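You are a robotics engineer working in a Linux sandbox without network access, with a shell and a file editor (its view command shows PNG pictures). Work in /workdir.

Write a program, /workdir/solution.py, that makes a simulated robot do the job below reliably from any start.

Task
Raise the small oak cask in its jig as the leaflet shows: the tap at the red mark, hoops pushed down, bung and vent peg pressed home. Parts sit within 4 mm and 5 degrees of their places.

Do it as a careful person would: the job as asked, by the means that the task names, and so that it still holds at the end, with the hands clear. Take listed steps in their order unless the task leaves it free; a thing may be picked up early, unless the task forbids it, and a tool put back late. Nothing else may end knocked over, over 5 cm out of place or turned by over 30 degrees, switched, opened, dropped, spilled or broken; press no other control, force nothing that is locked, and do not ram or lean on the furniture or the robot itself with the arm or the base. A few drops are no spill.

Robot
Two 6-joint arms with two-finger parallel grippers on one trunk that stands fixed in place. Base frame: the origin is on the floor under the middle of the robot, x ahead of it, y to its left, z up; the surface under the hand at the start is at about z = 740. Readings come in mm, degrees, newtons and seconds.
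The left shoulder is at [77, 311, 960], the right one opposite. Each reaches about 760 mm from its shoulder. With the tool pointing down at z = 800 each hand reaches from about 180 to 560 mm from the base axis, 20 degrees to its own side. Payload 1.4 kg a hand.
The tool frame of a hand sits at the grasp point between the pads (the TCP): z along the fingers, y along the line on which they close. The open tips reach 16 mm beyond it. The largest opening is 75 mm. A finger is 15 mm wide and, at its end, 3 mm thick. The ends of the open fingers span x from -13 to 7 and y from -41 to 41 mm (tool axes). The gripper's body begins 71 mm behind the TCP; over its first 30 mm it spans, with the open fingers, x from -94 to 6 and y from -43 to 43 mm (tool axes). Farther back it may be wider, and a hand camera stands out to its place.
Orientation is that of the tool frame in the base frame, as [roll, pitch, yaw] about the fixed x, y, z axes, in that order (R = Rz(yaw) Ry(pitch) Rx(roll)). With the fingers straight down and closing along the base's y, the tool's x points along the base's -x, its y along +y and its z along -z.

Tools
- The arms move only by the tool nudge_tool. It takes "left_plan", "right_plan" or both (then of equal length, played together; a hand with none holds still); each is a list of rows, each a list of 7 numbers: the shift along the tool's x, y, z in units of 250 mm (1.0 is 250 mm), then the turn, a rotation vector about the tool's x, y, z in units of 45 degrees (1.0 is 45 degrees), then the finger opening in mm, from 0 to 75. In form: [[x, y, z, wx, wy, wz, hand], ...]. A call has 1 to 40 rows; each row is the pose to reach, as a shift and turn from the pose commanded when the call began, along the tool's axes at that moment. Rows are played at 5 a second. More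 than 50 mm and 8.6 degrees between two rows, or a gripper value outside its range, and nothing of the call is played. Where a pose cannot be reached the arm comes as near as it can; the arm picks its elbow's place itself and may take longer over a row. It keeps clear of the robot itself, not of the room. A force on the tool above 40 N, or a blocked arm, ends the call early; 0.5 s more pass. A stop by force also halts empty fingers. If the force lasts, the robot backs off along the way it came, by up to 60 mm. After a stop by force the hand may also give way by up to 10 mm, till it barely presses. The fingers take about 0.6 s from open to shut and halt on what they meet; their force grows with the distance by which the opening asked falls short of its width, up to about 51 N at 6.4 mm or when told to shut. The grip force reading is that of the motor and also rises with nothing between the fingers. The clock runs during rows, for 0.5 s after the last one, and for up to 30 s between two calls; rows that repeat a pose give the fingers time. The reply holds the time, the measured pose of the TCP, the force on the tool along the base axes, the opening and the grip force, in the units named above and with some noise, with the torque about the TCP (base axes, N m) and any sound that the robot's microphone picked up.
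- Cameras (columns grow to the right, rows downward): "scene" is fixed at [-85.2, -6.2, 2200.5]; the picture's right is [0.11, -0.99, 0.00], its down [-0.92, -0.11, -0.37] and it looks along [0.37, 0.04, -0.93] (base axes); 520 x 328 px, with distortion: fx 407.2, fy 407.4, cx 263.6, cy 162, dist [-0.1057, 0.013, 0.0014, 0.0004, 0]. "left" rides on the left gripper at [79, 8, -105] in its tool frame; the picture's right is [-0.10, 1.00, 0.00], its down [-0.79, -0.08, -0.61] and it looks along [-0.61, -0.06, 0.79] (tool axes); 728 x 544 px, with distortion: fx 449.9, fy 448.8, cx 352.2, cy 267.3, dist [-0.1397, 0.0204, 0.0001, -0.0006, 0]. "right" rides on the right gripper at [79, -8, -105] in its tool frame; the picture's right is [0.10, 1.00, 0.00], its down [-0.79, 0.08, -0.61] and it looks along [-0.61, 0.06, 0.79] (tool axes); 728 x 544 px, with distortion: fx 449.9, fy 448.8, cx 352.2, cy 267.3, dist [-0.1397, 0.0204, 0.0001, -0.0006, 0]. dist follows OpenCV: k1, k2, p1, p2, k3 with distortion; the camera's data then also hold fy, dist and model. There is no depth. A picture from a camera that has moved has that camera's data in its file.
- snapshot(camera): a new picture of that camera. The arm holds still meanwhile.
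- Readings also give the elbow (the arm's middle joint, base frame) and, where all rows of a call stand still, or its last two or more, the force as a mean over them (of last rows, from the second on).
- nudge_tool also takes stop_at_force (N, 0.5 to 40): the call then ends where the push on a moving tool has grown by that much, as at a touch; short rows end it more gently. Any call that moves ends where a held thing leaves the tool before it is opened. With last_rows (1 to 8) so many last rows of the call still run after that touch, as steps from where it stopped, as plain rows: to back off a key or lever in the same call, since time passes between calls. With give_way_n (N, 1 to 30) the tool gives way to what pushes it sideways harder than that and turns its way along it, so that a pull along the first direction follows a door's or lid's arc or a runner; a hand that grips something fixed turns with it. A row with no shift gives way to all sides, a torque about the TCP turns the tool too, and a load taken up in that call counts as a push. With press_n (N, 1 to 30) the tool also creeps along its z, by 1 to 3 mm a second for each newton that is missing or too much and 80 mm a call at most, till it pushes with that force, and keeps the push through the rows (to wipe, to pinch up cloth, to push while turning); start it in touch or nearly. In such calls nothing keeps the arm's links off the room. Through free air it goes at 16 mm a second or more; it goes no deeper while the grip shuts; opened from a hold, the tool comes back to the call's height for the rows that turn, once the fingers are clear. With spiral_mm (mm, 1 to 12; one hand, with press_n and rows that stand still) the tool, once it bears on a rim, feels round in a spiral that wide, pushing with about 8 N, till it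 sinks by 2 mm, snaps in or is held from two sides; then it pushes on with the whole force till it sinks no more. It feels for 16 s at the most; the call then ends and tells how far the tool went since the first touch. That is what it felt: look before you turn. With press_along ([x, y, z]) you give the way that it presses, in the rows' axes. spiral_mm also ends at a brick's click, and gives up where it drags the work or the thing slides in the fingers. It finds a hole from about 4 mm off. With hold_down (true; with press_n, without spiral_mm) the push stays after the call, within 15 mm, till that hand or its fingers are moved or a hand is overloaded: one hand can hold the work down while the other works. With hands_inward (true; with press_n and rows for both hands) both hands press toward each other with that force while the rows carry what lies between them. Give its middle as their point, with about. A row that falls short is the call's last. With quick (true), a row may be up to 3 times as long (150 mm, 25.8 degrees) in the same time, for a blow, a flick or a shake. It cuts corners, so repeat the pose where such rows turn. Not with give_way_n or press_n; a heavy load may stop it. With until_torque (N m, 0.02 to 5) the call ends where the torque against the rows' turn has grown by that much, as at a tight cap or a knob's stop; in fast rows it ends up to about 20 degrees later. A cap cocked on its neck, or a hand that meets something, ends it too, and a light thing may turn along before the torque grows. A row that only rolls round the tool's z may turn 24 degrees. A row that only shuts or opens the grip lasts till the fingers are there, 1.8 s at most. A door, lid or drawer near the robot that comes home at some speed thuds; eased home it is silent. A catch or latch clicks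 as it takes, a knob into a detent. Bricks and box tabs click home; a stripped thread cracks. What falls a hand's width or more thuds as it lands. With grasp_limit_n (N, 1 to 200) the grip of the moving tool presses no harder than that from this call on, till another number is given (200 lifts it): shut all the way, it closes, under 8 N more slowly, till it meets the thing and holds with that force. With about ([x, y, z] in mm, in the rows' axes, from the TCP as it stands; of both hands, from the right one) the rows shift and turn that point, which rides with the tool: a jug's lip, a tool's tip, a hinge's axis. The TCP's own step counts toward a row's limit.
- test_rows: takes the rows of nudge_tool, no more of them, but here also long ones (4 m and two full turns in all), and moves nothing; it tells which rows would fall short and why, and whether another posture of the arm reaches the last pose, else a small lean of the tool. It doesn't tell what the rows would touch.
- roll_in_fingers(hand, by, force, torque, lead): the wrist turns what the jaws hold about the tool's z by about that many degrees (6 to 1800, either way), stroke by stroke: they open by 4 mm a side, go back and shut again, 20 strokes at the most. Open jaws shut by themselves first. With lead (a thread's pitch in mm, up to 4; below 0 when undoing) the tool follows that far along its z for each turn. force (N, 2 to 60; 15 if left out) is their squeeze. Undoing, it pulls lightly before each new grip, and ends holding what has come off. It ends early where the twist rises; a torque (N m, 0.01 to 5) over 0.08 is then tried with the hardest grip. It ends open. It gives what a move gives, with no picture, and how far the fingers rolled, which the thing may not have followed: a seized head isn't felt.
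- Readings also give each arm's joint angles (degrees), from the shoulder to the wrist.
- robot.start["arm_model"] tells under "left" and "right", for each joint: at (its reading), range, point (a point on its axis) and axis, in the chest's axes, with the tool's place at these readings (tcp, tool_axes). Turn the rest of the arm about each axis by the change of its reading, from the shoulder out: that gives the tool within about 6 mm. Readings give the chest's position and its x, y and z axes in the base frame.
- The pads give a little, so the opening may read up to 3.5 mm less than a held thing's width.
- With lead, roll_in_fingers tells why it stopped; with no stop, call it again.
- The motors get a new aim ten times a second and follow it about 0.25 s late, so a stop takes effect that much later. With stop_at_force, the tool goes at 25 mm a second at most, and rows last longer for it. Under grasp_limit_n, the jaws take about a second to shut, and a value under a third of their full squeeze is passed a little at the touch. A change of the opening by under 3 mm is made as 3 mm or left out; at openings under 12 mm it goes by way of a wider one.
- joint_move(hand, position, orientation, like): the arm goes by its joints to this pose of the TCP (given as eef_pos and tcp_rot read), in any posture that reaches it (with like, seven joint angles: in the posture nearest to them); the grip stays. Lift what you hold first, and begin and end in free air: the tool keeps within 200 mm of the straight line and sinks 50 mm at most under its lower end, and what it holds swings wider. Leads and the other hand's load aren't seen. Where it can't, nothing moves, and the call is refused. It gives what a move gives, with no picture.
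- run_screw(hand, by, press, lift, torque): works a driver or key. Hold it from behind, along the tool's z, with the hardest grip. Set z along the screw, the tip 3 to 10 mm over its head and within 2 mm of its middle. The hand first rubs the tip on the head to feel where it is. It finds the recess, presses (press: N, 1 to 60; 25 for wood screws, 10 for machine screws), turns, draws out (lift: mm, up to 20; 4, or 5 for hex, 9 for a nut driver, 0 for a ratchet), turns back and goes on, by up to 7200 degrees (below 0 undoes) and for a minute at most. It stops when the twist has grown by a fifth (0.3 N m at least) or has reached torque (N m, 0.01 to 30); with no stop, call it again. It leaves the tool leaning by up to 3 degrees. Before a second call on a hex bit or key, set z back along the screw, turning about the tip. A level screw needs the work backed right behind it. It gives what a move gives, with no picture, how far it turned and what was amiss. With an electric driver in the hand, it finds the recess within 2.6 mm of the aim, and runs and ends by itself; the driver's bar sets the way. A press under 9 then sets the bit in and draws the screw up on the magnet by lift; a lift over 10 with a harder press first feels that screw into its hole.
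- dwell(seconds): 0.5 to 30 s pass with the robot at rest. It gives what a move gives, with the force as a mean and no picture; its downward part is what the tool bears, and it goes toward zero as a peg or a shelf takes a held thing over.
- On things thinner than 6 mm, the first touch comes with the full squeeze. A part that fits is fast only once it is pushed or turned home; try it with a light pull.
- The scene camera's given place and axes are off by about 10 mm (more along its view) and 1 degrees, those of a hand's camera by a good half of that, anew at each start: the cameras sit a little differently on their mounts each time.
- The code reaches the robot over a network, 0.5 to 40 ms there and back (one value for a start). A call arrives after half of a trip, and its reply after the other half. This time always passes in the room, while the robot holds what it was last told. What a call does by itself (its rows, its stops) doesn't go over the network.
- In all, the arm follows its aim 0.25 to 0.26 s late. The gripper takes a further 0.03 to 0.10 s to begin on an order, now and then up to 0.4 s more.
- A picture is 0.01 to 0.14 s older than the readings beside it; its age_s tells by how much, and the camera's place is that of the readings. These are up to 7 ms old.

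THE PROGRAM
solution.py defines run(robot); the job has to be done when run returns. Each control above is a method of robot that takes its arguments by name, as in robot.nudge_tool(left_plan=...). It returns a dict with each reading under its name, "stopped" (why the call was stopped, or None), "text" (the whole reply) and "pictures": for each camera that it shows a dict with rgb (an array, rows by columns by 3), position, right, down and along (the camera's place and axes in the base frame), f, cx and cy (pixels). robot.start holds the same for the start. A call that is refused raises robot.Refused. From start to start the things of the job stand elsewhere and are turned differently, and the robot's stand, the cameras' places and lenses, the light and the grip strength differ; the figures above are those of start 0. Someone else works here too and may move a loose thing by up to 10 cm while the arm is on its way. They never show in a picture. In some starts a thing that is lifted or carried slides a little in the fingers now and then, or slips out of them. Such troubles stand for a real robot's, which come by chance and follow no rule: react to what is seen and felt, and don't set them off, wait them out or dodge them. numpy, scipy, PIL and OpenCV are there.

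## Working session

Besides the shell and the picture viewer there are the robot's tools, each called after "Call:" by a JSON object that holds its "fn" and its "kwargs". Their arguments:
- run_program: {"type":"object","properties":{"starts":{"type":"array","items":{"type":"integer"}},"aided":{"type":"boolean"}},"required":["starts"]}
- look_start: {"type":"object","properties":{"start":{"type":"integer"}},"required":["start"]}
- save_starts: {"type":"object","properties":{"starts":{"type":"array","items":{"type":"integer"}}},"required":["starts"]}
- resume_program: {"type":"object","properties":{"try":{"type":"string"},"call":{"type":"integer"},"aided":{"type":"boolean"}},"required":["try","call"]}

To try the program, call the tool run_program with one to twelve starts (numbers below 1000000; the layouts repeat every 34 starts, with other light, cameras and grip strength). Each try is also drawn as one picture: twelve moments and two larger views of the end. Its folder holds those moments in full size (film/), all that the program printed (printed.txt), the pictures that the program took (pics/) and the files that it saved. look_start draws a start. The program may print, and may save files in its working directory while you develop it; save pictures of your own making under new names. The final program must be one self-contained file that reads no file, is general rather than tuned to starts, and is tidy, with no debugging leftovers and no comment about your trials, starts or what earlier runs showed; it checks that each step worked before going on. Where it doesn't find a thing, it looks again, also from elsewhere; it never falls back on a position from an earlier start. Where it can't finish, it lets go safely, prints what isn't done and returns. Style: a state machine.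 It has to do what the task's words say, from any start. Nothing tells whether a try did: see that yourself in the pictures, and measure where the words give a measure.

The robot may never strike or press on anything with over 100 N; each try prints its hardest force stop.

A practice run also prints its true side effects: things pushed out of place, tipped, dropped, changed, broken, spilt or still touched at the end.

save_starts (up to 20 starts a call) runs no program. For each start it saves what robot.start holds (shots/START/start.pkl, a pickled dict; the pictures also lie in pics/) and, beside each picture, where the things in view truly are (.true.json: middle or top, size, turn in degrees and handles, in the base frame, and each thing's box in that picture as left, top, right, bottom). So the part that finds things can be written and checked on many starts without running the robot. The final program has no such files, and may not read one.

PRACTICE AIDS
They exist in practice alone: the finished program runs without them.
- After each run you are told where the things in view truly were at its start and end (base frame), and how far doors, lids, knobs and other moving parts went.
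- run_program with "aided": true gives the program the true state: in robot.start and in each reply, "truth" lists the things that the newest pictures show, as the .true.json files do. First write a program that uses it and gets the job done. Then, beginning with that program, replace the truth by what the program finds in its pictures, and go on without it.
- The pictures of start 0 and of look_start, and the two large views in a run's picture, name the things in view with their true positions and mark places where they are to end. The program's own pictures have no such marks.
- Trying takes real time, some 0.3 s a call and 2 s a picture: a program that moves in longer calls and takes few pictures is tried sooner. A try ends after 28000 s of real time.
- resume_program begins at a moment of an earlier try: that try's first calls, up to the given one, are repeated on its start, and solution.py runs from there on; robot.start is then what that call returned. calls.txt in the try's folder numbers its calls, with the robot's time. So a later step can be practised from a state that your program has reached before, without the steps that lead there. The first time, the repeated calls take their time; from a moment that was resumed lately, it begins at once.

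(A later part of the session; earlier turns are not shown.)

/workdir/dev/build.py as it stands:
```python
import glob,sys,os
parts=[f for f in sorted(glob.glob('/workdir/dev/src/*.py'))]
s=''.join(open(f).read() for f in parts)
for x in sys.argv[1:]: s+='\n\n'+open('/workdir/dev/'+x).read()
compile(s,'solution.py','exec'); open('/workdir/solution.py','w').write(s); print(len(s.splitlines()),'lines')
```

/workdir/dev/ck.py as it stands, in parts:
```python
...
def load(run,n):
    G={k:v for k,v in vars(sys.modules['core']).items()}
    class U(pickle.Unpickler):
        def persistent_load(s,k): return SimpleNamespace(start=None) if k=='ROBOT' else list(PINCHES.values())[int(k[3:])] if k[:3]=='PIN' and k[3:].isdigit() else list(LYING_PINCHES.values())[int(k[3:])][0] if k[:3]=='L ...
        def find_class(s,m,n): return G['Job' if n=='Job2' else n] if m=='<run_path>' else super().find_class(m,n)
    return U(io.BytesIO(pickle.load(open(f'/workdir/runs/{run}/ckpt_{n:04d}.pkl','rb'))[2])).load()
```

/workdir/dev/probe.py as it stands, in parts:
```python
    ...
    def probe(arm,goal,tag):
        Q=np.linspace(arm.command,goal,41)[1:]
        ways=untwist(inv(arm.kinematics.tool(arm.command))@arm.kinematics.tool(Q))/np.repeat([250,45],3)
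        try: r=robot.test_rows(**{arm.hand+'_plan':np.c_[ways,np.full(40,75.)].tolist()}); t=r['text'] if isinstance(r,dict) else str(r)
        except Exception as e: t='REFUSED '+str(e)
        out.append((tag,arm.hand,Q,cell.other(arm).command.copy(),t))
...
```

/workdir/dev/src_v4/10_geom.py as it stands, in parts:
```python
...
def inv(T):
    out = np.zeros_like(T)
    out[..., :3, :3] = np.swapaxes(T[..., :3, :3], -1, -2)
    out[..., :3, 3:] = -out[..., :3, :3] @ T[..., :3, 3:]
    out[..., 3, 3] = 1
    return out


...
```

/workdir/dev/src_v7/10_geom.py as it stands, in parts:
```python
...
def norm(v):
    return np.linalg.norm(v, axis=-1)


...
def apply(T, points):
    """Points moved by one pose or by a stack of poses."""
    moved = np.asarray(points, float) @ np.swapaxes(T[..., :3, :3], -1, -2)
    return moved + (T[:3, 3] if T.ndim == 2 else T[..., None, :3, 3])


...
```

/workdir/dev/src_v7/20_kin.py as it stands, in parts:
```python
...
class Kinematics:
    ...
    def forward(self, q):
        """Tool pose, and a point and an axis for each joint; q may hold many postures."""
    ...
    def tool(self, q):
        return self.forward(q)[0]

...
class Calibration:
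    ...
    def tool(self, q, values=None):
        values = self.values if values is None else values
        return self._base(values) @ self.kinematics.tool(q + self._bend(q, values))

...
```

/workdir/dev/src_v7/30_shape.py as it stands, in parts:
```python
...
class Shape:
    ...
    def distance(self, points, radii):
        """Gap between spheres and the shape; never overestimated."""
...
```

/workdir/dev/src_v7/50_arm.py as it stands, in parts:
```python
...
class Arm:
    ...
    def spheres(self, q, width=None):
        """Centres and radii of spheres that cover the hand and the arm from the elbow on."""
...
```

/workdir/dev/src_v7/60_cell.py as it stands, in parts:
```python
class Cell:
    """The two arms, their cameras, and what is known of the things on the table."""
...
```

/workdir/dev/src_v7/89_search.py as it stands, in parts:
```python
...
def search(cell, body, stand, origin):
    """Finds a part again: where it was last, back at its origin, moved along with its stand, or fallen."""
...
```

```bash
cd /workdir/dev; python build.py dbg.py job.py; cat core.py | head -20; cat > t38.py <<'E'
from off import *
import re
D=pickle.load(open('../runs/049_start0/probe.pkl','rb'))
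cell=Cell(SimpleNamespace(start=pickle.load(open('/workdir/shots/0/start.pkl','rb'))))
for tag,hand,Q,qo,t in D:
    m=re.search(r"\(row (\d+): the arm would meet (the robot's body|the other arm)",t)
    if not m or tag!='body': continue
    k=int(m[1])-1; arm=cell.arms[hand]; p,rad=arm.spheres(Q[k]); 
    g=np.min([f.shape.distance(p,rad) for f in cell.fences[1:3]],0); i=g.argmin(); J=arm.kinematics.forward(Q[k])[1]
    print(hand[0],m[2][4:9],k,'gap %.0f'%g[i],p[i].round(),rad[i].round(),'tool',apply(inv(arm.tool(Q[k])),p[i]).round(),'elbow',J[2].round(),'wr',J[3].round(),J[4].round())
E
python t38.py
```

```text
2870 lines
"""dev: load the source parts into this namespace"""
import glob as _g, os as _o, pickle, sys, time
for _f in sorted(_g.glob('/workdir/dev/src/*.py')):
    if not _o.path.basename(_f).startswith('99'): exec(compile(open(_f).read(),_f,'exec'))
np.set_printoptions(precision=2,suppress=True,linewidth=220)
sys.path.insert(0,'/workdir/dev')
from sheet import sheet, gam
def overlay(view,bodies,scene,scale=1,crop=None,g=0.7,meas=True):
    im=gam(view.rgb[:,:,::-1],g); im=cv2.resize(im,None,fx=scale,fy=scale,interpolation=cv2.INTER_CUBIC); P=[]
    for b in bodies:
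        e=expect(view,b,scene)
        if len(e.points)<2: continue
        measure(e,5); w=shares(e.offset,e.strength,1.2).sum(1); P.append(e.pixels)
        for p,ww,f in zip(e.pixels,w,e.firm):
            c=((0,255,0) if f else (255,200,0)) if ww>0.5 else ((255,0,255) if f else (0,0,255))
            cv2.circle(im,tuple((((p+0.5)*scale-0.5)*16).round().astype(int)),int(12*max(1,scale/2)),c,-1,cv2.LINE_AA,4)
    if crop and P:
        c=(np.concatenate(P).min(0)+np.concatenate(P).max(0))/2*scale
        x0=int(np.clip(c[0]-crop[0]/2,0,max(0,im.shape[1]-crop[0]))); y0=int(np.clip(c[1]-crop[1]/2,0,max(0,im.shape[0]-crop[1])))
        im=im[y0:y0+crop[1],x0:x0+crop[0]]
l robot 37 gap 10 [172. 251. 795.] 27.0 tool [  82.    0. -109.] elbow [ 129.  284. 1219.] wr [219. 265. 984.] [242. 259. 914.]
l robot 36 gap -11 [126.  45. 872.] 1.0 tool [ 6. 39. 15.] elbow [ 181.  165. 1169.] wr [ 320.    9. 1028.] [292.  41. 967.]
l robot 38 gap -86 [  26.   77. 1012.] 42.0 tool [ -85.   -0. -166.] elbow [  60.  296. 1223.] wr [  62.   76. 1101.] [  62.   89. 1028.]
l robot 35 gap 4 [161. -20. 943.] 42.0 tool [ -85.    0. -166.] elbow [ 121.  163. 1190.] wr [173.  47. 972.] [202. -16. 945.]
l robot 35 gap -1 [ 115.  142. 1123.] 46.0 tool [ 223.  -74. -249.] elbow [ 125.  114. 1156.] wr [ 206. -120. 1107.] [ 205. -118. 1033.]
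l robot 33 gap -60 [ 94. 151. 872.] 27.0 tool [  82.   -0. -109.] elbow [  44.  342. 1216.] wr [ 114.  158. 1058.] [ 130.  114. 1001.]
l robot 39 gap -18 [144. 120. 874.] 27.0 tool [  82.   -0. -109.] elbow [ 134.  217. 1208.] wr [ 242.   97. 1014.] [257.  80. 944.]
l robot 38 gap -15 [ 147. -155.  856.] 27.0 tool [  82.    0. -109.] elbow [ 123.   87. 1129.] wr [ 192. -146. 1060.] [ 194. -155.  986.]
l robot 39 gap -2 [143.  20. 910.] 12.0 tool [-68. -49. -58.] elbow [  84.  254. 1222.] wr [ 184.   64. 1090.] [ 190.   53. 1017.]
l robot 36 gap 17 [153. -75. 828.] 1.0 tool [ 6. 39. 15.] elbow [ 174.  139. 1156.] wr [ 298.  -35. 1023.] [296. -32. 949.]
l robot 35 gap -5 [172. -46. 906.] 42.0 tool [ -85.    0. -166.] elbow [ 136.  124. 1160.] wr [213. -52. 998.] [207. -37. 926.]
l robot 34 gap -35 [105. -30. 912.] 42.0 tool [ -85.   -0. -166.] elbow [  88.  175. 1201.] wr [ 123.   15. 1008.] [129. -12. 940.]
l robot 38 gap -14 [ 126. -126.  892.] 5.0 tool [  2. -42. -19.] elbow [ 116.  102. 1148.] wr [ 185. -138. 1114.] [ 185. -139. 1040.]
l robot 36 gap 27 [163. 118. 815.] 1.0 tool [  6. -39.  15.] elbow [ 101.  277. 1222.] wr [ 253.  193. 1039.] [259. 190. 965.]
l robot 35 gap 10 [ 156. -107.  908.] 12.0 tool [-55. -49. -58.] elbow [ 119.  176. 1197.] wr [ 205.   -6. 1046.] [222. -41. 982.]
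l robot 31 gap 26 [177.   3. 885.] 16.0 tool [-83. -32. -75.] elbow [ 110.  228. 1215.] wr [184. 122. 999.] [213.  80. 945.]
l robot 32 gap -5 [146.  46. 941.] 42.0 tool [ -85.    0. -166.] elbow [  88.  238. 1220.] wr [ 142.  116. 1006.] [156.  85. 940.]
l robot 38 gap 5 [102. -52. 965.] 27.0 tool [  82.   -0. -109.] elbow [ 122.  181. 1198.] wr [ 227.  -22. 1092.] [ 226.  -20. 1018.]
l robot 37 gap -40 [  75.  139. 1128.] 46.0 tool [ 174. -162. -212.] elbow [  78.  110. 1161.] wr [ 100. -130. 1089.] [  98. -112. 1017.]
l robot 34 gap -3 [148. -89. 890.] 16.0 tool [-83. -32. -75.] elbow [ 117.  145. 1180.] wr [ 192.  -57. 1050.] [200. -79. 979.]
l robot 25 gap 22 [169. 124. 871.] 12.0 tool [-68. -49. -58.] elbow [ 102.  230. 1217.] wr [ 201.   66. 1053.] [193.  79. 980.]
l robot 35 gap -21 [124.  53. 896.] 12.0 tool [-68. -49. -58.] elbow [  75.  263. 1223.] wr [ 155.   70. 1082.] [ 163.   50. 1012.]
l robot 37 gap 25 [ 129.  174. 1142.] 46.0 tool [ -33. -227. -351.] elbow [ 141.  153. 1179.] wr [ 236.  -20. 1021.] [234. -17. 947.]
l robot 37 gap 16 [152.  -1. 817.] 1.0 tool [ 6. 39. 15.] elbow [ 129.  232. 1212.] wr [ 230.  132. 1004.] [254. 108. 938.]
l robot 31 gap -12 [ 102.  146. 1119.] 46.0 tool [  66.   46. -327.] elbow [  81.  223. 1217.] wr [ 124.   70. 1021.] [137.  21. 968.]
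l robot 38 gap -24 [ 73. -37. 926.] 27.0 tool [  82.   -0. -109.] elbow [ 116.  144. 1180.] wr [ 193.  -72. 1075.] [ 187.  -56. 1003.]
l robot 28 gap 69 [ 111.  258. 1001.] 27.0 tool [  82.    0. -109.] elbow [ -79.  379. 1153.] wr [ 138.  255. 1182.] [ 176.  234. 1122.]
l robot 37 gap 20 [156. -36. 860.] 1.0 tool [ 6. 39. 15.] elbow [ 130.  196. 1202.] wr [ 256.    8. 1091.] [ 258.    5. 1018.]
l robot 36 gap -12 [150. 119. 874.] 27.0 tool [  82.    0. -109.] elbow [ 252.  198. 1136.] wr [219. 216. 886.] [250. 199. 821.]
r robot 37 gap -13 [ 103. -142. 1061.] 46.0 tool [ 256.   51. -306.] elbow [ 121.  -72. 1111.] wr [ 182.  155. 1018.] [184. 162. 945.]
r robot 38 gap -16 [  98. -145. 1188.] 46.0 tool [ -48.  183. -343.] elbow [  89. -183. 1204.] wr [ 144.   46. 1112.] [ 147.   56. 1039.]
r robot 37 gap -1 [145. 124. 891.] 12.0 tool [-68.  49. -58.] elbow [ 125. -123. 1163.] wr [ 205.   96. 1067.] [207. 100. 993.]
r robot 35 gap -23 [113.  21. 909.] 27.0 tool [  82.   -0. -109.] elbow [  84. -255. 1222.] wr [ 175.  -85. 1060.] [184. -66. 989.]
r robot 38 gap -4 [ 136. -169.  901.] 5.0 tool [-29.  42. -19.] elbow [  70. -283. 1224.] wr [ 182.  -89. 1107.] [ 173. -105. 1036.]
r robot 35 gap 29 [180. -69. 865.] 16.0 tool [-83.  32. -75.] elbow [ 114. -222. 1213.] wr [ 216.  -76. 1034.] [221. -69. 961.]
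r robot 38 gap 6 [ 115. -161. 1079.] 46.0 tool [ 253.   30. -275.] elbow [ 139. -101. 1139.] wr [ 225.  117. 1045.] [225. 117. 971.]
r robot 37 gap 15 [112. -22. 978.] 27.0 tool [  82.    0. -109.] elbow [ 133. -160. 1185.] wr [ 241.   46. 1089.] [ 234.   32. 1017.]
r robot 31 gap 15 [ 177. -101.  834.] 27.0 tool [  82.    0. -109.] elbow [ 120. -248. 1217.] wr [ 190. -187.  983.] [ 240. -144.  950.]
r robot 33 gap -15 [147.  76. 866.] 27.0 tool [  82.    0. -109.] elbow [  99. -173. 1199.] wr [ 161.   33. 1067.] [ 172.   67. 1002.]
r robot 38 gap 20 [156. -32. 836.] 1.0 tool [ 6. 39. 15.] elbow [ 196. -192. 1175.] wr [332. -83. 993.] [316. -96. 922.]
r robot 36 gap -9 [128. -78. 875.] 1.0 tool [ 6. 39. 15.] elbow [  24. -336. 1214.] wr [ 185. -176. 1103.] [ 198. -163. 1031.]
r robot 32 gap 10 [161. -11. 892.] 16.0 tool [-83.  32. -75.] elbow [  99. -219. 1215.] wr [ 186.  -38. 1063.] [192. -25. 990.]
r robot 38 gap 6 [ 151. -232.  904.] 10.0 tool [ -3. -48. -45.] elbow [ -62. -390. 1161.] wr [ 137. -243. 1109.] [ 160. -226. 1041.]
r robot 29 gap 22 [169. -74. 842.] 12.0 tool [-68.  49. -58.] elbow [ 147. -162. 1182.] wr [ 244.   -7. 1008.] [226. -36. 942.]
r robot 33 gap 12 [175. -31. 941.] 42.0 tool [ -85.    0. -166.] elbow [ 106. -202. 1209.] wr [ 183.  -40. 1032.] [170. -66. 964.]
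r robot 28 gap 11 [ 118. -166. 1192.] 46.0 tool [-223. -176. -368.] elbow [ 118. -166. 1192.] wr [ 195.   16. 1035.] [210.  50. 971.]
r robot 35 gap 23 [185.  -1. 854.] 27.0 tool [  82.   -0. -109.] elbow [  99. -233. 1218.] wr [ 190.  -76. 1043.] [213. -36. 985.]
r robot 34 gap 13 [ 172. -302.  919.] 27.0 tool [  82.   -0. -109.] elbow [  31. -317. 1218.] wr [ 211. -211. 1077.] [ 221. -205. 1004.]
r robot 27 gap 9 [ 169. -241.  919.] 27.0 tool [  82.    0. -109.] elbow [  53. -308. 1222.] wr [ 183. -150. 1074.] [ 196. -135. 1003.]
r robot 32 gap -28 [123.  10. 919.] 42.0 tool [ -85.    0. -166.] elbow [  95. -189. 1206.] wr [ 140.  -49. 1001.] [150. -17. 935.]
r robot 35 gap -2 [145. -17. 902.] 12.0 tool [ -5.  49. -58.] elbow [  82. -256. 1222.] wr [ 176.  -67. 1083.] [ 191.  -37. 1017.]
r robot 36 gap 26 [123. -32. 981.] 27.0 tool [  82.    0. -109.] elbow [ 124. -221. 1211.] wr [ 262.  -49. 1090.] [ 253.  -60. 1017.]
r robot 32 gap 2 [ 159. -108.  922.] 27.0 tool [  82.    0. -109.] elbow [ 125. -269. 1219.] wr [ 252. -209. 1009.] [ 252. -209.  935.]
```

```bash
cd /workdir/dev; cat > t38.py <<'E'
from off import *
import re
from scipy.optimize import differential_evolution
D=pickle.load(open('../runs/049_start0/probe.pkl','rb'))
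cell=Cell(SimpleNamespace(start=pickle.load(open('/workdir/shots/0/start.pkl','rb'))))
bad=[];good=[];abad=[];agood=[]
for tag,hand,Q,qo,t in D:
    m=re.search(r"\(row (\d+): the arm would meet (the robot's body|the other arm)",t); arm=cell.arms[hand]
    if 'short' in t and not m: continue
    k=int(m[1])-1 if m else 40
    if tag=='body':
        if m: bad.append((hand,(Q[k]+Q[k-1])/2))
        good+=[(hand,q) for q in Q[max(k-4,0):k]]
    else:
        if m and 'other' in m[2]: abad.append(((Q[k]+Q[k-1])/2,qo))
        agood+=[(q,qo) for q in Q[max(k-4,0):k]]
bad+=[('right',np.array([54.41,29.49,125.68,-19.2,11.03,10.1])),('left',np.array([-46.45,27.02,115.46,33.63,34.92,-8.]))]
S=lambda L:np.array([cell.arms[h].spheres(q)[0] for h,q in L]); PB,PG=S(bad),S(good); rad=cell.arms['left'].spheres(good[0][1])[1]
keep=(rad>11)|(np.arange(len(rad))%3==0); PB,PG,rad=PB[:,keep],PG[:,keep],rad[keep]
def gap(P,v):
    out=[]
    for x,y,z0,z1 in ((v[0],600,0,v[1]),(v[2],v[3],0,1700),(v[4],v[5],v[6],v[7])):
        d=np.stack([P[...,0]-x,np.abs(P[...,1])-y,np.maximum(z0-P[...,2],P[...,2]-z1)],-1)
        out.append((norm(np.maximum(d,0))+np.minimum(d.max(-1),0)-rad).min(-1))
    return np.min(out,0)
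f=lambda v: 12*np.maximum(gap(PB,v),0).sum()+np.maximum(-gap(PG,v),0).sum()
r=differential_evolution(f,[(100,190),(800,960),(60,140),(100,200),(100,200),(100,340),(780,920),(920,1050)],seed=0,maxiter=40,popsize=10,tol=1e-3); print(r.x.round(),r.fun)
for v in (r.x,[135,905,70,135,0,0,0,0]): print(np.sort(gap(PB,v))[-8:].round(),np.percentile(gap(PG,v),[2,10,25,50]).round())
L,R=cell.arms['left'],cell.arms['right']
abad+=[(np.array([25.68,32.92,60.08,56.84,-42.92,-99.91]),np.array([-32.69,26.83,64.83,84.7,-9.7,106.93]))]
rows=[]
for q,qo in abad:
    a,b=L.spheres(qo),R.spheres(q); d=cdist(a[0],b[0])-a[1][:,None]-b[1]; i,j=np.unravel_index(d.argmin(),d.shape)
    rows.append((round(d.min()),apply(inv(L.tool(qo)),a[0][i]).round(),apply(inv(R.tool(q)),b[0][j]).round()))
rows.sort(key=lambda r:-r[0]); [print(*r) for r in rows[:22]]; print([r[0] for r in rows[22:]])
E
python t38.py
```

```text
[173. 863.  60. 100. 100. 333. 920. 938.] 1886.1939689037265
[-1. -0.  0.  1.  2.  6.  7. 39.] [-27.  -7.   5.  23.]
[28. 28. 29. 31. 33. 33. 40. 70.] [-46. -10.   8.  29.]
58 [ -85.   -0. -166.] [  82.    0. -109.]
54 [-83.  32. -75.] [-83.  32. -75.]
47 [ -85.   -0. -166.] [  82.    0. -109.]
46 [ -85.   -0. -166.] [-68.  49. -58.]
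44 [ -85.   -0. -166.] [ 5. 40.  4.]
43 [-68.  49. -58.] [ 6. 39. 15.]
42 [ -85.   -0. -166.] [-68.  49. -58.]
42 [  15.   13. -208.] [-68.  49. -58.]
42 [  15.   13. -208.] [ -45.    0. -166.]
41 [ -85.   -0. -166.] [  82.   -0. -109.]
35 [  15.   13. -208.] [ -45.   -0. -166.]
30 [ -85.   -0. -166.] [  82.    0. -109.]
24 [  15.   13. -208.] [  82.    0. -109.]
19 [  15.   13. -208.] [-83.  32. -75.]
14 [ -85.    0. -166.] [-55.  49. -58.]
11 [ -85.   -0. -166.] [-68.  49. -58.]
9 [-30. -49. -58.] [  82.    0. -109.]
9 [  15.   13. -208.] [ -85.    0. -166.]
8 [ -5. -32. -75.] [  82.    0. -109.]
6 [  15.   13. -208.] [ -85.    0. -166.]
5 [-83.  32. -75.] [ -85.    0. -166.]
4 [-83. -32. -75.] [-49. -48. -45.]
[4, 4, 1, 1, -1, -5, -6, -8, -8, -9, -9, -10, -11, -11, -12, -12, -14, -15, -15, -16, -17, -17, -17, -18, -22, -22, -24, -24, -26, -27, -28, -28, -28, -29, -30, -31, -31, -32, -40, -42, -45, -45, -48]
```

```bash
cd /workdir/dev; sed -i 's/^r=differential.*$//; s/^for v in (r.x,.*$/for v in ([135,905,70,135,0,0,0,0],[168,900,95,160,0,0,0,0],[168,880,95,160,120,340,0,990],[170,870,100,150,135,340,0,940],[170,890,90,165,110,340,0,1000]): print(v,np.sort(gap(PB,v))[-8:].round(),np.percentile(gap(PG,v),[2,10,25,50]).round())/' t38.py; python t38.py | head -5; cat src/75_plan.py; cat src/65_find.py src/67_survey.py
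```

```text
[135, 905, 70, 135, 0, 0, 0, 0] [28. 28. 29. 31. 33. 33. 40. 70.] [-46. -10.   8.  29.]
[168, 900, 95, 160, 0, 0, 0, 0] [-5. -4. -2. -1. -0.  0.  7. 60.] [-65. -35. -20.  -2.]
[168, 880, 95, 160, 120, 340, 0, 990] [-6. -5. -3. -2. -1.  0.  1.  7.] [-67. -35. -21.  -2.]
[170, 870, 100, 150, 135, 340, 0, 940] [-4. -3. -3. -2. -2. -1.  5. 35.] [-62. -35. -18.   0.]
[170, 890, 90, 165, 110, 340, 0, 1000] [-8. -7. -5. -4. -4. -2. -2.  5.] [-68. -34. -19.  -3.]


# ---------------------------------------------------------------- the order of the staves

SLOTS = shift(0, 0, 15) @ turn(2, 180 + 36 * np.arange(10))


def approach(before, after):
    """From where, in a slot's frame, a stave comes in past the neighbours that are there."""
    return np.array([(4, 9, 22)[int(before) + int(after)], 8 * (int(before) - int(after)), 30.0])


def slot_of(cell, stave):
    """The slot in which a stave stands, or None."""
    jig = cell.bodies["jig"]
    if stave.stand is not jig or stave not in cell.staves():
        return None
    return int(norm(apply(jig.pose @ SLOTS, [FOOT])[:, 0] - apply(stave.pose, FOOT)).argmin())


def way_in(cell, slot):
    filled = [slot_of(cell, stave) for stave in cell.staves()]
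    return approach((slot - 1) % 10 in filled, (slot + 1) % 10 in filled)


class StavePlanner:
    """Finds in which order, and by which arm and grasp, the staves can be brought to their slots.

    Places are the ten slots and the spots of the staves outside. The cask is taken apart in thought, by a
    beam search; a slot out of direct reach is served by way of a free one, where the grasp is changed.
    Slots remote from the watching arm are best filled before those that would screen them from it.
    """

    def __init__(self, cell):
        standing = {slot_of(cell, stave): stave for stave in cell.staves()}
        slots = cell.bodies["jig"].pose @ SLOTS
        self.places = [standing.get(k) or Body("slot", STAVE, slots[k]) for k in range(10)]
        self.places += [stave for stave in cell.staves() if stave not in self.places]
        self.now = np.array([place.name != "slot" for place in self.places])
        self.ways = [(arm, pinch, k) for arm in cell.arms.values() for pinch in STAVE_PINCHES for k in range(len(pinch.poses))]
        self.offers = {(arm, place): plan_offers(arm, place) for arm in cell.arms.values() for place in self.places if lying(place)}
        with cell.without(*self.places):
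            tables = [self.tables(arm, pinch) for arm in cell.arms.values() for pinch in STAVE_PINCHES]
        self.take, self.put, self.close, self.take_past, self.put_past = map(np.concatenate, zip(*tables))
        side = np.array([[1 if arm.hand == "left" else -1] for arm, _, _ in self.ways])
        self.remote = np.maximum(0.2 + np.cos(np.radians(heading(slots[:, :, 0]) - 35 * side)), 0)
        self.screen = np.maximum(-0.5 - np.cos(np.radians(heading(slots[:, :, 0]) - 65 * side)), 0)

    def tables(self, arm, pinch):
        """Costs by grasp and place: of taking, putting and closing a gap, and of doing so past each other place."""
        count = len(self.places)
        take, put, close = np.full((3, len(pinch.poses), count), np.inf)
        past = np.zeros((2, len(pinch.poses), count, count))
        for k, place in enumerate(self.places):
            if lying(place):
                for index, lifting in self.offers[arm, place].items() if pinch is BY_FACES else ():
                    take[index, k] = lifting.cost + pinch.costs[index]
                past[0, :, k, 10:] = [4 * (norm(other.centre() - place.centre()) < 200) for other in self.places[10:]]
                continue
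            tools, slot = place.pose @ pinch.poses, k < 10
            lift = place.pose[:3, :3] @ approach(0, 0) if slot else pinch.lift * UP
            take[:, k] = rate(arm, tools, pinch.opening, lift) + pinch.costs
            if slot:
                put[:, k] = take[:, k] - pinch.costs
                close[:, k] = strain(arm, tools, place.pose[:3, :3] @ approach(1, 1))[1] + 3
            able = np.isfinite(take[:, k])
            for table, width, least in zip(past, (pinch.opening, pinch.width + RELEASE), (1.5, 0.3)) if able.any() else ():
                with arm.unbiased():
                    points, radii = arm.spheres(strain(arm, tools[able], lift)[0], width)
                for j, other in enumerate(self.places):
                    if norm(other.pose[:2, 3] - place.pose[:2, 3]) < 350 and (j != k or pinch is not BY_FACES):
                        local = apply(inv(other.pose), points)
                        gap = other.shape.distance(local.reshape(-1, 3), np.resize(radii, local.size // 3))
                        table[able, k, j] = nearness(gap.reshape(local.shape[:-1]).min((0, 2)), least)
            past[1, :, k, 10:][:, [norm(other.centre() - place.centre()) < 25 for other in self.places[10:]]] = np.inf
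        own = np.diagonal(past, axis1=2, axis2=3).copy()
        past[:, :, range(count), range(count)] = 0
        return take + own[0], put + own[1], close, past[0], past[1]

    def undo(self, state, movable, sources):
        """The moves that can have led to a state of the places, each as (cost, way, from, to)."""
        ends, moves = np.flatnonzero(state[:10] & movable[:10]), []
        starts = np.flatnonzero(~state & sources)
        if len(ends) and len(starts):
            closing = state[(ends - 1) % 10] & state[(ends + 1) % 10]
            put = self.put[:, ends] + self.put_past[:, ends][..., state].max(-1) + np.where(closing, self.close[:, ends], 0)
            put += 7 * self.remote[:, ends] * (self.screen @ state[:10])[:, None] ** 2
            beside = np.where(state, self.take_past[:, starts], 0)
            for i, end in enumerate(ends):
                cost = put[:, i:i + 1] + self.take[:, starts] + np.delete(beside, end, -1).max(-1) + 4
                moves += [(least, way, start, end) for least, way, start in zip(cost.min(0), cost.argmin(0), starts)
                          if np.isfinite(least)]
        return moves

    def first_move(self):
        """The first move of the best plan: for the tap stave until it stands at the mark, then for all the rest."""
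        tap = np.array([place.shape is TAP_STAVE for place in self.places])
        slot = np.arange(len(tap)) < 10
        if tap[0]:
            fixed, goal = tap, slot
        else:
            fixed = self.now & ~tap
            goal = fixed | (np.arange(len(tap)) == 0)
        beam, known, best = [(0.0, goal, None)], {goal.tobytes()}, (np.inf, None)
        for _ in range((self.now & ~fixed & ~slot).sum() + 7):
            found = {}
            for spent, state, _ in beam:
                for cost, *move in self.undo(state, ~fixed, (slot | self.now) & ~fixed):
                    earlier = state.copy()
                    earlier[move[1:]] = True, False
                    key = earlier.tobytes()
                    if (earlier == self.now).all():
                        best = min(best, (spent + cost, move), key=lambda pair: pair[0])
                    elif key not in known and spent + cost < found.get(key, best)[0]:
                        found[key] = spent + cost, earlier, move
            beam = sorted(found.values(), key=lambda item: item[0] + 12 * (self.now & ~item[1]).sum())[:150]
            known.update(state.tobytes() for _, state, _ in beam)
        if best[1] is None:
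            raise Trouble("the staves cannot all be brought to their slots")
        way, start, end = best[1]
        arm, pinch, k = self.ways[way]
        move = Move(arm, self.places[start], pinch, k, 0.0)
        move.slot, move.lifting = int(end), self.offers.get((arm, move.body), {}).get(k)
        return move


# ---------------------------------------------------------------- finding things

WHOLE_TABLE = (540.0, 40.0), (330.0, 600.0)


def refine(cell, views, body, sigma, riders=(), pivot=np.eye(4)):
    """Fits a body, with all that rides on it, to the three views that show it best. Returns how well it fits."""
    group = [body, *riders]
    points = apply(body.pose, body.shape.skin())

    def scene(view):
        return [other for other in cell.scene(view) if other not in group] + group

    def merit(view, shown):
        return -shown / norm(view.pose[:3, 3] - body.pose[:3, 3])

    views = sorted(views, key=lambda view: merit(view, view.shows(points)[1].mean()))[:6]
    if len(views) > 3:
        views = sorted(views, key=lambda view: merit(view, expect(view, body, scene(view)).firm.sum()))[:3]
    loose = Loose(body, sigma, pivot, riders)
    cameras = [Loose(view, [1.5, 1.5, 1.5, 0.3, 0.3, 0.3]) for view in views] if len(views) > 1 else []
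    results = fit(views, group, scene, [loose, *cameras], [loose])
    for camera in cameras:
        camera.set(np.zeros(6))
    result = results[body]
    result.riders = [results[rider].share for rider in riders]
    return result


def seen(result, least=0.62):
    return result is not None and result.share > least and result.count > 10


def vacant(cell, body, skip=()):
    """Whether a body is clear of all that is known."""
    points = apply(body.pose, 0.8 * body.shape.skin() * [1, 1, 0.5] + body.shape.middle * [0.2, 0.2, 0.5])
    return all(other.shape.distance(apply(inv(other.pose), points), np.zeros(len(points))).min() > -4
               and norm(other.pose[:3, 3] - body.pose[:3, 3]) > 15
               for other in cell.bodies.values() if other is not body and other not in skip)


def find_rack(cell, views, name, region=WHOLE_TABLE):
    """Adds a rack that is not known yet, and the staves that stand in it."""
    for at, _ in candidates(views, RACK, np.arange(-180, 0, 4), *region, 12, step=4.0):
        if not vacant(cell, Body(name, RACK, at)):
            continue
        trials = []
        for flip in (0, 180):
            rack = Body(name, RACK, at @ shift(*RACK.middle[:2], 0) @ turn(2, flip) @ shift(*-RACK.middle[:2], 0))
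            staves = [Body(f"{name} stave {k}", STAVE, rack.pose @ socket, rack) for k, socket in enumerate(SOCKETS)]
            result = refine(cell, views, rack, [6, 6, 0.3, 0.08, 0.08, 2.5], staves)
            trials.append((result.share + np.mean(result.riders), result, rack, staves))
        _, result, rack, staves = max(trials, key=lambda trial: trial[0])
        if seen(result) and np.median(result.riders) > 0.4 and vacant(cell, rack):
            cell.bodies.update({body.name: body for body in (rack, *staves)})
            return True
    return False


def find_tap(cell, views):
    """Marks the stave that shows brass on its round face."""
    def brass(stave):
        spots = apply(stave.pose, np.stack(grid([74, 82], [-3, 3], [40, 46]), -1))
        facing = [view for view in views if apply(inv(stave.pose), view.pose[:3, 3])[0] > 90]
        shown = [(view, *view.shows(spots)) for view in facing]
        return np.mean([view.chance([KIND["brass"]], pixels[None]).mean() for view, pixels, ok in shown if ok.all()] or [0])

    stave = max(cell.staves(), key=brass, default=None)
    if stave is None or brass(stave) < 0.25:
        return False
    stave.shape = TAP_STAVE
    return True


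def find_flat(cell, views, name, shape, region=WHOLE_TABLE):
    """Adds a hoop or a lid that lies on the table, or moves it to where it lies now."""
    with cell.without(cell.bodies.get(name)):
        for at, _ in candidates(views, shape, [0], *region, 6):
            trial = Body(name, shape, at)
            if vacant(cell, trial) and identify(cell, views, trial):
                break
        else:
            return False
    cell.bodies.setdefault(name, trial).pose = trial.pose
    return True


def identify(cell, views, body):
    """Fits a flat part near its supposed pose. The two lids differ only in their inner edges."""
    result = refine(cell, views, body, [6, 6, 0.5, 0.3, 0.3, 12 * (body.shape is BOTTOM)])
    if body.shape is BOTTOM and seen(result):
        turned = [Body(body.name, BOTTOM, body.pose @ turn(2, 36 * k)) for k in range(5)]
        fits = [(refine(cell, views, each, [0.7, 0.7, 0.3, 0.2, 0.2, 1]), each.pose) for each in turned]
        result, body.pose = max(fits, key=lambda pair: pair[0].faint)
    return seen(result) and (result.faint > 0.62 or body.shape not in (BOTTOM, HEAD))


def find_tray(cell, views, region=WHOLE_TABLE):
    """Adds the tray with the bung and the vent peg in it."""
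    for spot, _ in candidates(views, BUNG, [0], *region, 3, shift(0, 0, TRAY_SEATS["bung"][2, 3])):
        for at, _ in candidates(views, TRAY, np.arange(-180, 0, 10), spot[:2, 3], (45, 45), 2):
            yaw = heading(at[:, 0]) + 180 * (apply(inv(at), spot[:3, 3])[0] > 0)
            tray = Body("tray", TRAY, spot @ turn(2, yaw) @ inv(TRAY_SEATS["bung"]))
            riders = [Body(name, shape, tray.pose @ TRAY_SEATS[name], tray) for name, shape in (("bung", BUNG), ("peg", PEG))]
            result = refine(cell, views, tray, [4, 4, 0.5, 0.3, 0.3, 10], riders)
            if seen(result) and result.riders[0] > 0.5:
                cell.bodies.update({body.name: body for body in (tray, *riders)})
                return True
    return False


def find_leaflet(cell, views):
    """Puts the leaflet's fence at the near edge of the wide white patch beyond the jig."""
    x, y = np.arange(cell.bodies["jig"].pose[0, 3] + 110, 1000, 4), np.arange(-450, 650, 10)
    white = ndimage.binary_opening(mosaic(views, x, y, 0, [KIND["unknown"]])[0][0] > 0.4, np.ones((3, 8)))
    wide = np.flatnonzero(white.sum(1) > 18)
    if len(wide):
        span = y[white[wide[0]:wide[0] + 5].any(0)]
        cell.leaflet.shape = Shape().box(0, 200, span[0] - 15, span[-1] + 15, -20, 330, "unknown", False)
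        cell.leaflet.pose = on_table(x[wide[0]] - 6, 0) @ turn(1, 12)


FLAT_PARTS = {"first iron hoop": IRON, "second iron hoop": IRON, "copper hoop": COPPER, "bottom": BOTTOM, "head": HEAD}
SWEEPS = [{"left": [(430, 400), (660, 420), (660, 120), (500, 90)], "right": [(440, -380), (660, -250), (400, -130), (600, -30)]},
          {"left": [(350, 250), (550, 520), (750, 450), (700, 250), (720, 30)],
           "right": [(330, 0), (350, -300), (520, -470), (720, -330), (700, -100)]}]


def look_down(cell, arm, spot, distance=(300, 420)):
    """A picture of a spot on the table from as steeply above as the arm can get; None if it cannot."""
    target = np.r_[spot[:2], TABLE + 10]
    arm.local = np.eye(4)
    options = cell.viewpoints(arm, target, distance, (35, 88))
    options = options[arm.gaps(options) > 20] if len(options) else options
    if not len(options):
        return None
    steep = unit((arm.tool(options) @ arm.calibration.mount())[:, :3, 3] - target)[:, 2]
    clear = cell.visible(arm, options, target + ring(35, 0, 6), []).mean(1)
    try:
        arm.travel(options[np.argmax(steep + clear - np.abs(options[:, 4:]).sum(1) / 300)], 75)
    except NoWay:
        return None
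    return cell.look(arm)


def find_all(cell, views):
    """Adds what is not known yet, and returns the names of what is still missing."""
    cell.renew(views)
    missing = [name for name in ("first rack", "second rack") if name not in cell.bodies and not find_rack(cell, views, name)]
    if not any(stave.shape is TAP_STAVE for stave in cell.staves()) and not find_tap(cell, views):
        missing.append("tap stave")
    missing += [name for name, shape in FLAT_PARTS.items() if name not in cell.bodies and not find_flat(cell, views, name, shape)]
    if "tray" not in cell.bodies and not find_tray(cell, views):
        missing.append("tray")
    return missing


def survey(cell):
    """Sweeps the table with both hand cameras, calibrates the arms on the jig and finds all parts."""
    views = [cell.view_of(arm, cell.robot.start["pictures"][arm.hand]) for arm in cell.arms.values()]
    for view in views:
        cell.sight_fingers(view)
        cell.arms[view.hand].calibration.update(np.eye(4), np.zeros(3))
    for arm in sorted(cell.arms.values(), key=lambda arm: -arm.tool()[2, 3]):
        cell.park(arm)
    missing = ["jig"]
    for sweep in SWEEPS:
        for arm in cell.arms.values():
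            views += filter(None, (look_down(cell, arm, spot) for spot in sweep[arm.hand]))
            if "jig" not in cell.bodies:
                at = next((at for at in map(cell.sight_jig, views[:-5:-1]) if at is not None), None)
                if at is not None:
                    cell.add("jig", JIG, at)
            if "jig" in cell.bodies and len(arm.calibration.sightings) < 4:
                views += cell.calibrate(arm, (280, 380), 6 if cell.jig_free else 4)
                cell.jig_free = False
            cell.park(arm)
        missing = find_all(cell, views) if "jig" in cell.bodies else missing
        if not missing:
            find_leaflet(cell, views)
            first, second = cell.bodies["first iron hoop"], cell.bodies["second iron hoop"]
            if norm(first.centre() - cell.bodies["jig"].centre()) > norm(second.centre() - cell.bodies["jig"].centre()):
                first.pose, second.pose = second.pose, first.pose
            return
    raise Trouble("not found: " + ", ".join(missing))
```

```bash
cd /workdir/dev; cat src/40_sight.py
```

```text
# ---------------------------------------------------------------- sight

class View:
    """One picture, and the pose of the camera that took it."""

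    def __init__(self, picture, at, hand=None):
        self.rgb = picture["rgb"]
        self.pose, self.hand = at, hand
        self.focal = np.array([picture["f"], picture.get("fy", picture["f"])], np.float32)
        self.centre = np.array([picture["cx"], picture["cy"]], np.float32)
        self.lens = [float(k) for k in picture.get("dist", [0] * 5)]
        self.size = np.array([self.rgb.shape[1], self.rgb.shape[0] * (0.79 if hand else 1)])
        self.covered = np.zeros(self.rgb.shape[:2], np.uint8)

    @lru_cache(4)
    def light(self):
        """The picture in linear light, and its logarithm."""
        linear = cv2.GaussianBlur(cv2.LUT(self.rgb, np.float32(np.linspace(0, 1, 256) ** 2.2)), (0, 0), 0.7)
        return linear, cv2.log(255 * cv2.pow(linear, 1 / 2.2) + 8)

    def cover(self, blocks):
        """Marks the pixels that convex blocks hide, each given by its corners."""
        for corners in blocks:
            outline = cv2.convexHull(self.project(corners).astype(np.int32))
            cv2.fillConvexPoly(self.covered, outline, 1)
            cv2.polylines(self.covered, [outline], True, 1, 8)

    def pixels(self, points):
        """Where points given in the camera's frame appear."""
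        depth = np.maximum(points[..., 2], 1.0)
        x, y = points[..., 0] / depth, points[..., 1] / depth
        r = np.minimum(x * x + y * y, 2.0)
        k1, k2, p1, p2, k3 = self.lens
        gain = 1 + r * (k1 + r * (k2 + r * k3))
        bent = [x * gain + 2 * p1 * x * y + p2 * (r + 2 * x * x), y * gain + p1 * (r + 2 * y * y) + 2 * p2 * x * y]
        return np.stack(bent, -1) * self.focal + self.centre

    def project(self, points):
        return self.pixels(apply(inv(self.pose), points))

    def inside(self, pixels, border=5):
        return ((pixels > border) & (pixels < self.size - border)).all(-1)

    @lru_cache(32)
    def materials(self):
        """How likely each material is at each pixel (0 to 255); a hand camera's picture is halved for this."""
        tones = self.light()[1] @ TO_TONES.astype(np.float32)
        pixels, shown = self.shows(np.stack(grid(np.arange(230, 740, 9), np.arange(-480, 560, 9), [TABLE]), -1))
        bare = sample(tones, pixels[None, shown if shown.sum() > 50 else slice(None)])[0]
        common = np.median(bare, 0)
        for _ in range(3):
            common = np.median(bare[np.argsort(norm((bare - common) * [0.2, 1, 1]))[:len(bare) // 2]], 0)
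        tones = (cv2.pyrDown(tones) if self.hand else tones) - common
        odds = []
        for kind, tone in enumerate(np.float32(TONES)):
            away = tones - tone
            away[..., 0] -= np.clip(away[..., 0], 0.2 * (kind == KIND["table"]), TOP_LIGHT)
            odds.append(cv2.pow(1 + (away * away) @ np.float32([0.2, 0.055, 0.07]) ** -2 / 6, -5))
        return np.uint8(255 * np.array(odds) / (sum(odds) + 0.003))

    def chance(self, kinds, pixels):
        """How likely it is that the pixels show one of some materials."""
        return sample(self.materials()[kinds].sum(0, np.float32), pixels / (2 if self.hand else 1)) / 255

    def shows(self, points):
        """Pixels of points, and which of them lie in the picture and clear of the fingers."""
        seen = apply(inv(self.pose), points)
        pixels = self.pixels(seen)
        shown = self.inside(pixels) & (norm(seen[..., :2]) < 1.3 * seen[..., 2])
        return pixels, shown & (sample(self.covered, pixels.reshape(-1, pixels.shape[-2], 2)).reshape(shown.shape) == 0)

    @lru_cache(3)
    def slopes(self, blur):
        """Steps of log colour to the right and downward, at a scale of so many pixels."""
        soft = cv2.GaussianBlur(self.light()[1], (0, 0), blur)
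        return [cv2.Sobel(soft, -1, dx, 1 - dx, ksize=1, scale=1.25 * np.hypot(blur, 1.5)) for dx in (1, 0)]


def sample(image, pixels):
    pixels = np.ascontiguousarray(pixels, np.float32)
    return cv2.remap(image, pixels, None, cv2.INTER_LINEAR, borderMode=cv2.BORDER_REPLICATE)


def cast(scene, eye, rays):
    """Depth, material and normal of what each ray meets first, the table included."""
    depth = np.where(rays[:, 2] < -1e-3, (TABLE - eye[2]) / np.minimum(rays[:, 2], -1e-3), 1e4)
    beyond = (np.abs(eye[:2] + rays[:, :2] * depth[:, None] - [510, 80]) > [370, 580]).any(1)
    kind, normal = np.where(beyond, KIND["unknown"], KIND["table"]), np.tile(UP, (len(rays), 1))
    for body in scene:
        R = body.pose[:3, :3]
        t, material, facing = body.shape.cast(apply(inv(body.pose), eye), rays @ R)
        closer = t < depth
        depth[closer], kind[closer], normal[closer] = t[closer], material[closer], facing[closer] @ R.T
    return depth, kind, normal


def expect(view, body, scene, most=420):
    """The edges of a body that should show in a view, each with the colour step to look for."""
    to_camera = inv(view.pose) @ body.pose
    points, along = body.shape.outline(inv(to_camera)[:3, 3])
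    seen, along = apply(to_camera, points), along @ to_camera[:3, :3].T
    across = np.cross(unit(seen), along)
    keep = np.flatnonzero((seen[:, 2] > 40) & view.inside(view.pixels(seen)) & (norm(across) > 0.25))
    keep = keep[np.linspace(0, len(keep) - 1, min(len(keep), 2 * most)).astype(int)]
    points, seen, along, across = points[keep], seen[keep], along[keep], unit(across[keep])
    reach = norm(seen)
    probes = unit(seen) + np.multiply.outer(np.array([0.4, -0.4, 2.2, -2.2]) / view.focal[0], across)
    depth, kind, normal = cast(scene, view.pose[:3, 3], unit(probes).reshape(-1, 3) @ view.pose[:3, :3].T)
    depth, kind, normal = depth.reshape(4, -1), kind.reshape(4, -1), normal.reshape(4, -1, 3)
    shown = np.abs(np.minimum(depth[0], depth[1]) - reach) < 2.5
    differs = (kind[0] != kind[1]) | (np.abs(depth[0] - depth[1]) > 4) | ((normal[0] * normal[1]).sum(1) < 0.8)
    vague = kind == KIND["unknown"]
    clean = (kind[:2] == kind[2:]).all(0) & (depth > reach + np.where(vague, 25, -12)).all(0)
    colour = COLOURS[kind] + TOP_LIGHT * normal[..., 2:]
    step = (colour[0] + colour[2] - colour[1] - colour[3]) / 2
    light = step.mean(1, keepdims=True)
    probe = unit((step - light) / 0.08 ** 2 + light / 0.33 ** 2)
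    signed = ((kind[0] != kind[1]) | (np.abs(light[:, 0]) > 0.17)) & ~vague.any(0)
    probe[~signed] = unit([1, 1, 1])
    pixels = view.pixels(seen)
    tangent = unit(view.pixels(seen + along) - pixels)
    normal = np.c_[-tangent[:, 1], tangent[:, 0]]
    normal *= np.sign(((view.pixels(seen + across) - pixels) * normal).sum(1))[:, None]
    keep = np.flatnonzero(shown & differs & clean)
    keep = keep[np.linspace(0, len(keep) - 1, min(len(keep), most)).astype(int)]
    return SimpleNamespace(
        view=view, body=body, points=points[keep], pixels=pixels[keep], normal=normal[keep], probe=probe[keep],
        size=np.clip((step * probe).sum(1) * signed, 0.25, 0.6)[keep], signed=signed[keep], firm=(kind[0] != kind[1])[keep])


def measure(edges, reach):
    """Adds to expected edges the four likeliest offsets (pixels along their normals) and their strengths."""
    count = len(edges.points)
    steps = np.arange(-reach - 1, reach + 2)
    tangent = edges.normal[:, ::-1] * [-1, 1]
    at = (edges.pixels[:, None, None] + edges.normal[:, None, None] * steps[:, None, None]
          + tangent[:, None, None] * np.linspace(-2.4, 2.4, 5)[:, None]).reshape(count, -1, 2)
    linear, log = [sample(image, at).reshape(count, -1, 5, 3).mean(2) for image in edges.view.light()]
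    response = ((log[:, 2:] - log[:, :-2]) * edges.probe[:, None]).sum(2) / (0.3 * edges.size[:, None])
    response = np.where(edges.signed[:, None], response, np.abs(response))
    peak = np.where((response == ndimage.maximum_filter1d(response, 3, axis=1)) & (response > 0.3), response, 0)
    peak[:, [0, -1]] = 0
    rows, best = np.arange(count)[:, None], np.argsort(-peak, axis=1)[:, :4]
    edges.strength = np.minimum(peak[rows, best], 1) ** 1.5 * np.where(edges.firm, 1, 0.6)[:, None]
    best = np.clip(best, 2, 2 * reach - 2)
    change = (linear[:, 2:] - linear[:, :-2]) / (linear.mean(1, keepdims=True) + 1e-3)
    curve = np.stack([(change[rows, best + k] * change[rows, best]).sum(2) for k in range(-2, 3)], -1)
    top = curve[..., 1:4].argmax(-1) + 1
    a, b, c = [np.take_along_axis(curve, (top + k)[..., None], -1)[..., 0] for k in (-1, 0, 1)]
    edges.offset = best + top - 2 - reach + np.clip(0.5 * (c - a) / np.maximum(2 * b - a - c, 1e-9), -0.7, 0.7)
    return edges


class Loose:
    """Lets the pose of a body or a view vary: by so many mm and degrees (one sigma) in a pivot frame."""

    def __init__(self, thing, sigma, pivot=np.eye(4), riders=()):
        self.thing, self.sigma = thing, np.asarray(sigma, float)
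        self.frame = thing.pose @ pivot
        self.seats = {item: inv(self.frame) @ item.pose for item in (thing, *riders)}
        self.state, self.covariance = np.zeros(6), np.eye(6)

    def poses(self, item, states):
        return self.frame @ twist(states * self.sigma) @ self.seats[item]

    def set(self, state):
        self.state = state
        for item in self.seats:
            item.pose = self.poses(item, state)

    def moves(self, edges):
        return edges.view in self.seats or edges.body in self.seats

    def pixels(self, edges, states):
        camera, body = [self.poses(item, states) if item in self.seats else item.pose for item in (edges.view, edges.body)]
        return edges.view.pixels(apply(inv(camera) @ body, edges.points))


def thin(edges, count):
    """The firmest edges, at most so many."""
    order = np.flatnonzero(edges.firm if edges.firm.sum() > 25 else np.ones_like(edges.firm))
    order = order[np.linspace(0, len(order) - 1, min(len(order), count)).astype(int)]
    return SimpleNamespace(**{k: v[order] if isinstance(v, np.ndarray) else v for k, v in vars(edges).items()})


def agreement(edges, pixels, blur):
    """How well the picture shows the expected steps at each set of pixels, summed over the edges."""
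    right, down = [sample(slope, pixels) for slope in edges.view.slopes(blur)]
    response = ((right * edges.normal[:, :1] + down * edges.normal[:, 1:]) * edges.probe).sum(-1) / edges.size
    response = np.where(edges.signed, response, 0.5 * np.abs(response))
    return (np.clip(response, -0.2, 0.8) * edges.view.inside(pixels, 2)).sum(-1)


def close_in(loose, expected):
    """Coarse step: draws poses from the prior and closes in on those that suit the pictures best."""
    expected = [thin(e, max(30, 130 // len(expected))) for e in expected]
    rng = np.random.default_rng(0)
    states = np.r_[[loose.state], rng.normal(size=(2500, 6)) * 1.2]
    for blur, spread in ((5.0, 0.3), (3.0, 0.15), (2.0, 0.07), (1.5, 0.0)):
        score = sum(agreement(e, loose.pixels(e, states), blur) for e in expected) - 0.25 * (states ** 2).sum(1)
        best = states[np.argsort(-score)[:30]]
        states = np.r_[best, best[(rng.random(1200) ** 2 * 30).astype(int)] + spread * rng.normal(size=(1200, 6))]
    loose.set(best[0])


def shares(residual, strength, scale):
    weight = strength * np.exp(-0.5 * (residual / scale) ** 2)
    return weight / (weight.sum(1, keepdims=True) + 0.12)


def fit(views, bodies, scene, loose, coarse=()):
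    """Moves the loose things until the edges of the bodies lie on the edges in the pictures.

    scene(view) lists all that the view may show. Returns for each body the share of its edges against other
    materials that were found, their number, and the share found of the fainter edges within it.
    """
    def expected(wanted=lambda view, body: True):
        pairs = [(view, body) for view in views for body in bodies if wanted(view, body)]
        return [e for e in (expect(view, body, scene(view)) for view, body in pairs) if len(e.points) > 3]

    for k, item in enumerate(coarse):
        unsure = [thing for later in coarse[k + 1:] for thing in later.seats]
        edges = expected(lambda view, body: (body in item.seats) != (view in item.seats) and body not in unsure)
        if edges:
            close_in(item, edges)
    nudges = np.r_[np.zeros((1, 6)), 1e-3 * np.eye(6)]
    size = 6 * len(loose)
    for reach, scales in ((11, (5, 4, 3, 2.5)), (6, (2, 1.5, 1.2, 1.2, 1.2))):
        marks = [measure(e, reach) for e in expected()]
        for scale in scales:
            A, b = np.eye(size), -np.concatenate([np.zeros(0)] + [item.state for item in loose])
            for e in marks:
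                J = np.zeros((len(e.points), size))
                for k, item in enumerate(loose):
                    if item.moves(e):
                        moved = item.pixels(e, item.state + nudges)
                        J[:, 6 * k:6 * k + 6] = 1e3 * ((moved[1:] - moved[0]) * e.normal).sum(-1).T
                now = ((e.view.project(apply(e.body.pose, e.points)) - e.pixels) * e.normal).sum(1)
                residual = e.offset - now[:, None]
                e.found = shares(residual, e.strength, scale)
                weight = e.found / (0.8 * scale ** 2)
                A += (J.T * weight.sum(1)) @ J
                b += J.T @ (weight * residual).sum(1)
            covariance = inv(A)
            for k, item in enumerate(loose):
                part = slice(6 * k, 6 * k + 6)
                item.set(item.state + (1.3 if scale > 1.2 else 1) * covariance[part] @ b)
                item.covariance = covariance[part, part] * np.outer(item.sigma, item.sigma)
    result = {}
    for body in bodies:
        found, firm = np.hstack([np.zeros((2, 0))] + [[e.found.sum(1), e.firm] for e in marks if e.body is body])
        share, faint, overall = [(found * part).sum() / (0.88 * part.sum() + 2) for part in (firm, 1 - firm, 1 + 0 * firm)]
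        result[body] = SimpleNamespace(share=share, faint=faint, overall=overall, count=int(firm.sum()))
    return result


def mosaic(views, x, y, z, kinds):
    """Maps at height z of how likely some materials are, and of how well each place was seen."""
    points = np.stack(grid(x, y, [TABLE + z]), -1).reshape(len(x), len(y), 3)
    likely, weight = np.zeros((len(kinds), len(x), len(y))), np.full((len(x), len(y)), 1e-3)
    for view in views:
        pixels, shown = view.shows(points)
        steep = shown * unit(view.pose[:3, 3] - points)[..., 2] ** 3
        likely += [steep * view.chance(WOODS if kind in WOODS else [kind], pixels) for kind in kinds]
        weight += steep
    return np.float32(likely / weight), weight


def candidates(views, shape, yaws, middle, reach, count, rest=np.eye(4), step=2.5):
    """The likeliest poses of a shape that rests on the table in a given way, from the colours in the views."""
    x, y = [np.arange(c - r, c + r, step) for c, r in zip(middle, reach)]
    corners = apply(rest, shape.corners)
    _, width, height = np.ptp(corners, axis=0)
    kinds = sorted({*shape.kinds, *(tube[4] for tube in shape.tubes)} - {KIND["unknown"]})
    likely, weight = mosaic(views, x, y, corners[:, 2].min() + 0.6 * height, kinds + [KIND["oak"]])
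    hidden = np.float32(np.where(weight < 0.01, 0.35, 0.5 * likely[-1]))
    size = int((norm(corners[:, :2]).max() + 0.5 * height + 14) / step)
    down = np.stack(grid(*[np.arange(-size, size + 1) * step] * 2, [-1e4]), -1)
    scores = []
    for yaw in yaws:
        back = inv(turn(2, yaw) @ rest)
        depth, kind, _ = [a.reshape(2 * size + 1, -1) for a in shape.cast(apply(back, UP * 1e4), unit(down) @ back[:3, :3].T)]
        solid = np.isfinite(depth)
        gap = ndimage.distance_transform_edt(~solid) * step
        around = np.minimum(gap / (0.5 * height), 1) * (gap < 0.5 * height + 12)
        score = 0
        for material, alike in zip(kinds, likely):
            on = solid & (kind == material)
            inside, outside = [cv2.filter2D(image, -1, np.float32(part / max(part.sum(), 1)), borderType=cv2.BORDER_CONSTANT)
                               for image, part in ((alike + hidden, on), (alike, around))]
            score = score + (inside - outside) * (1 if on.sum() > 0.1 * solid.sum() else 0.3)
        scores.append(score)
    scores, found = np.array(scores), []
    while len(found) < count and scores.max() > 0.12:
        k, i, j = np.unravel_index(scores.argmax(), scores.shape)
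        found.append((on_table(x[i], y[j], yaws[k]) @ rest, scores[k, i, j]))
        scores[:, np.hypot(x[:, None] - x[i], y - y[j]) < max(12, 0.3 * width)] = 0
    return found
```

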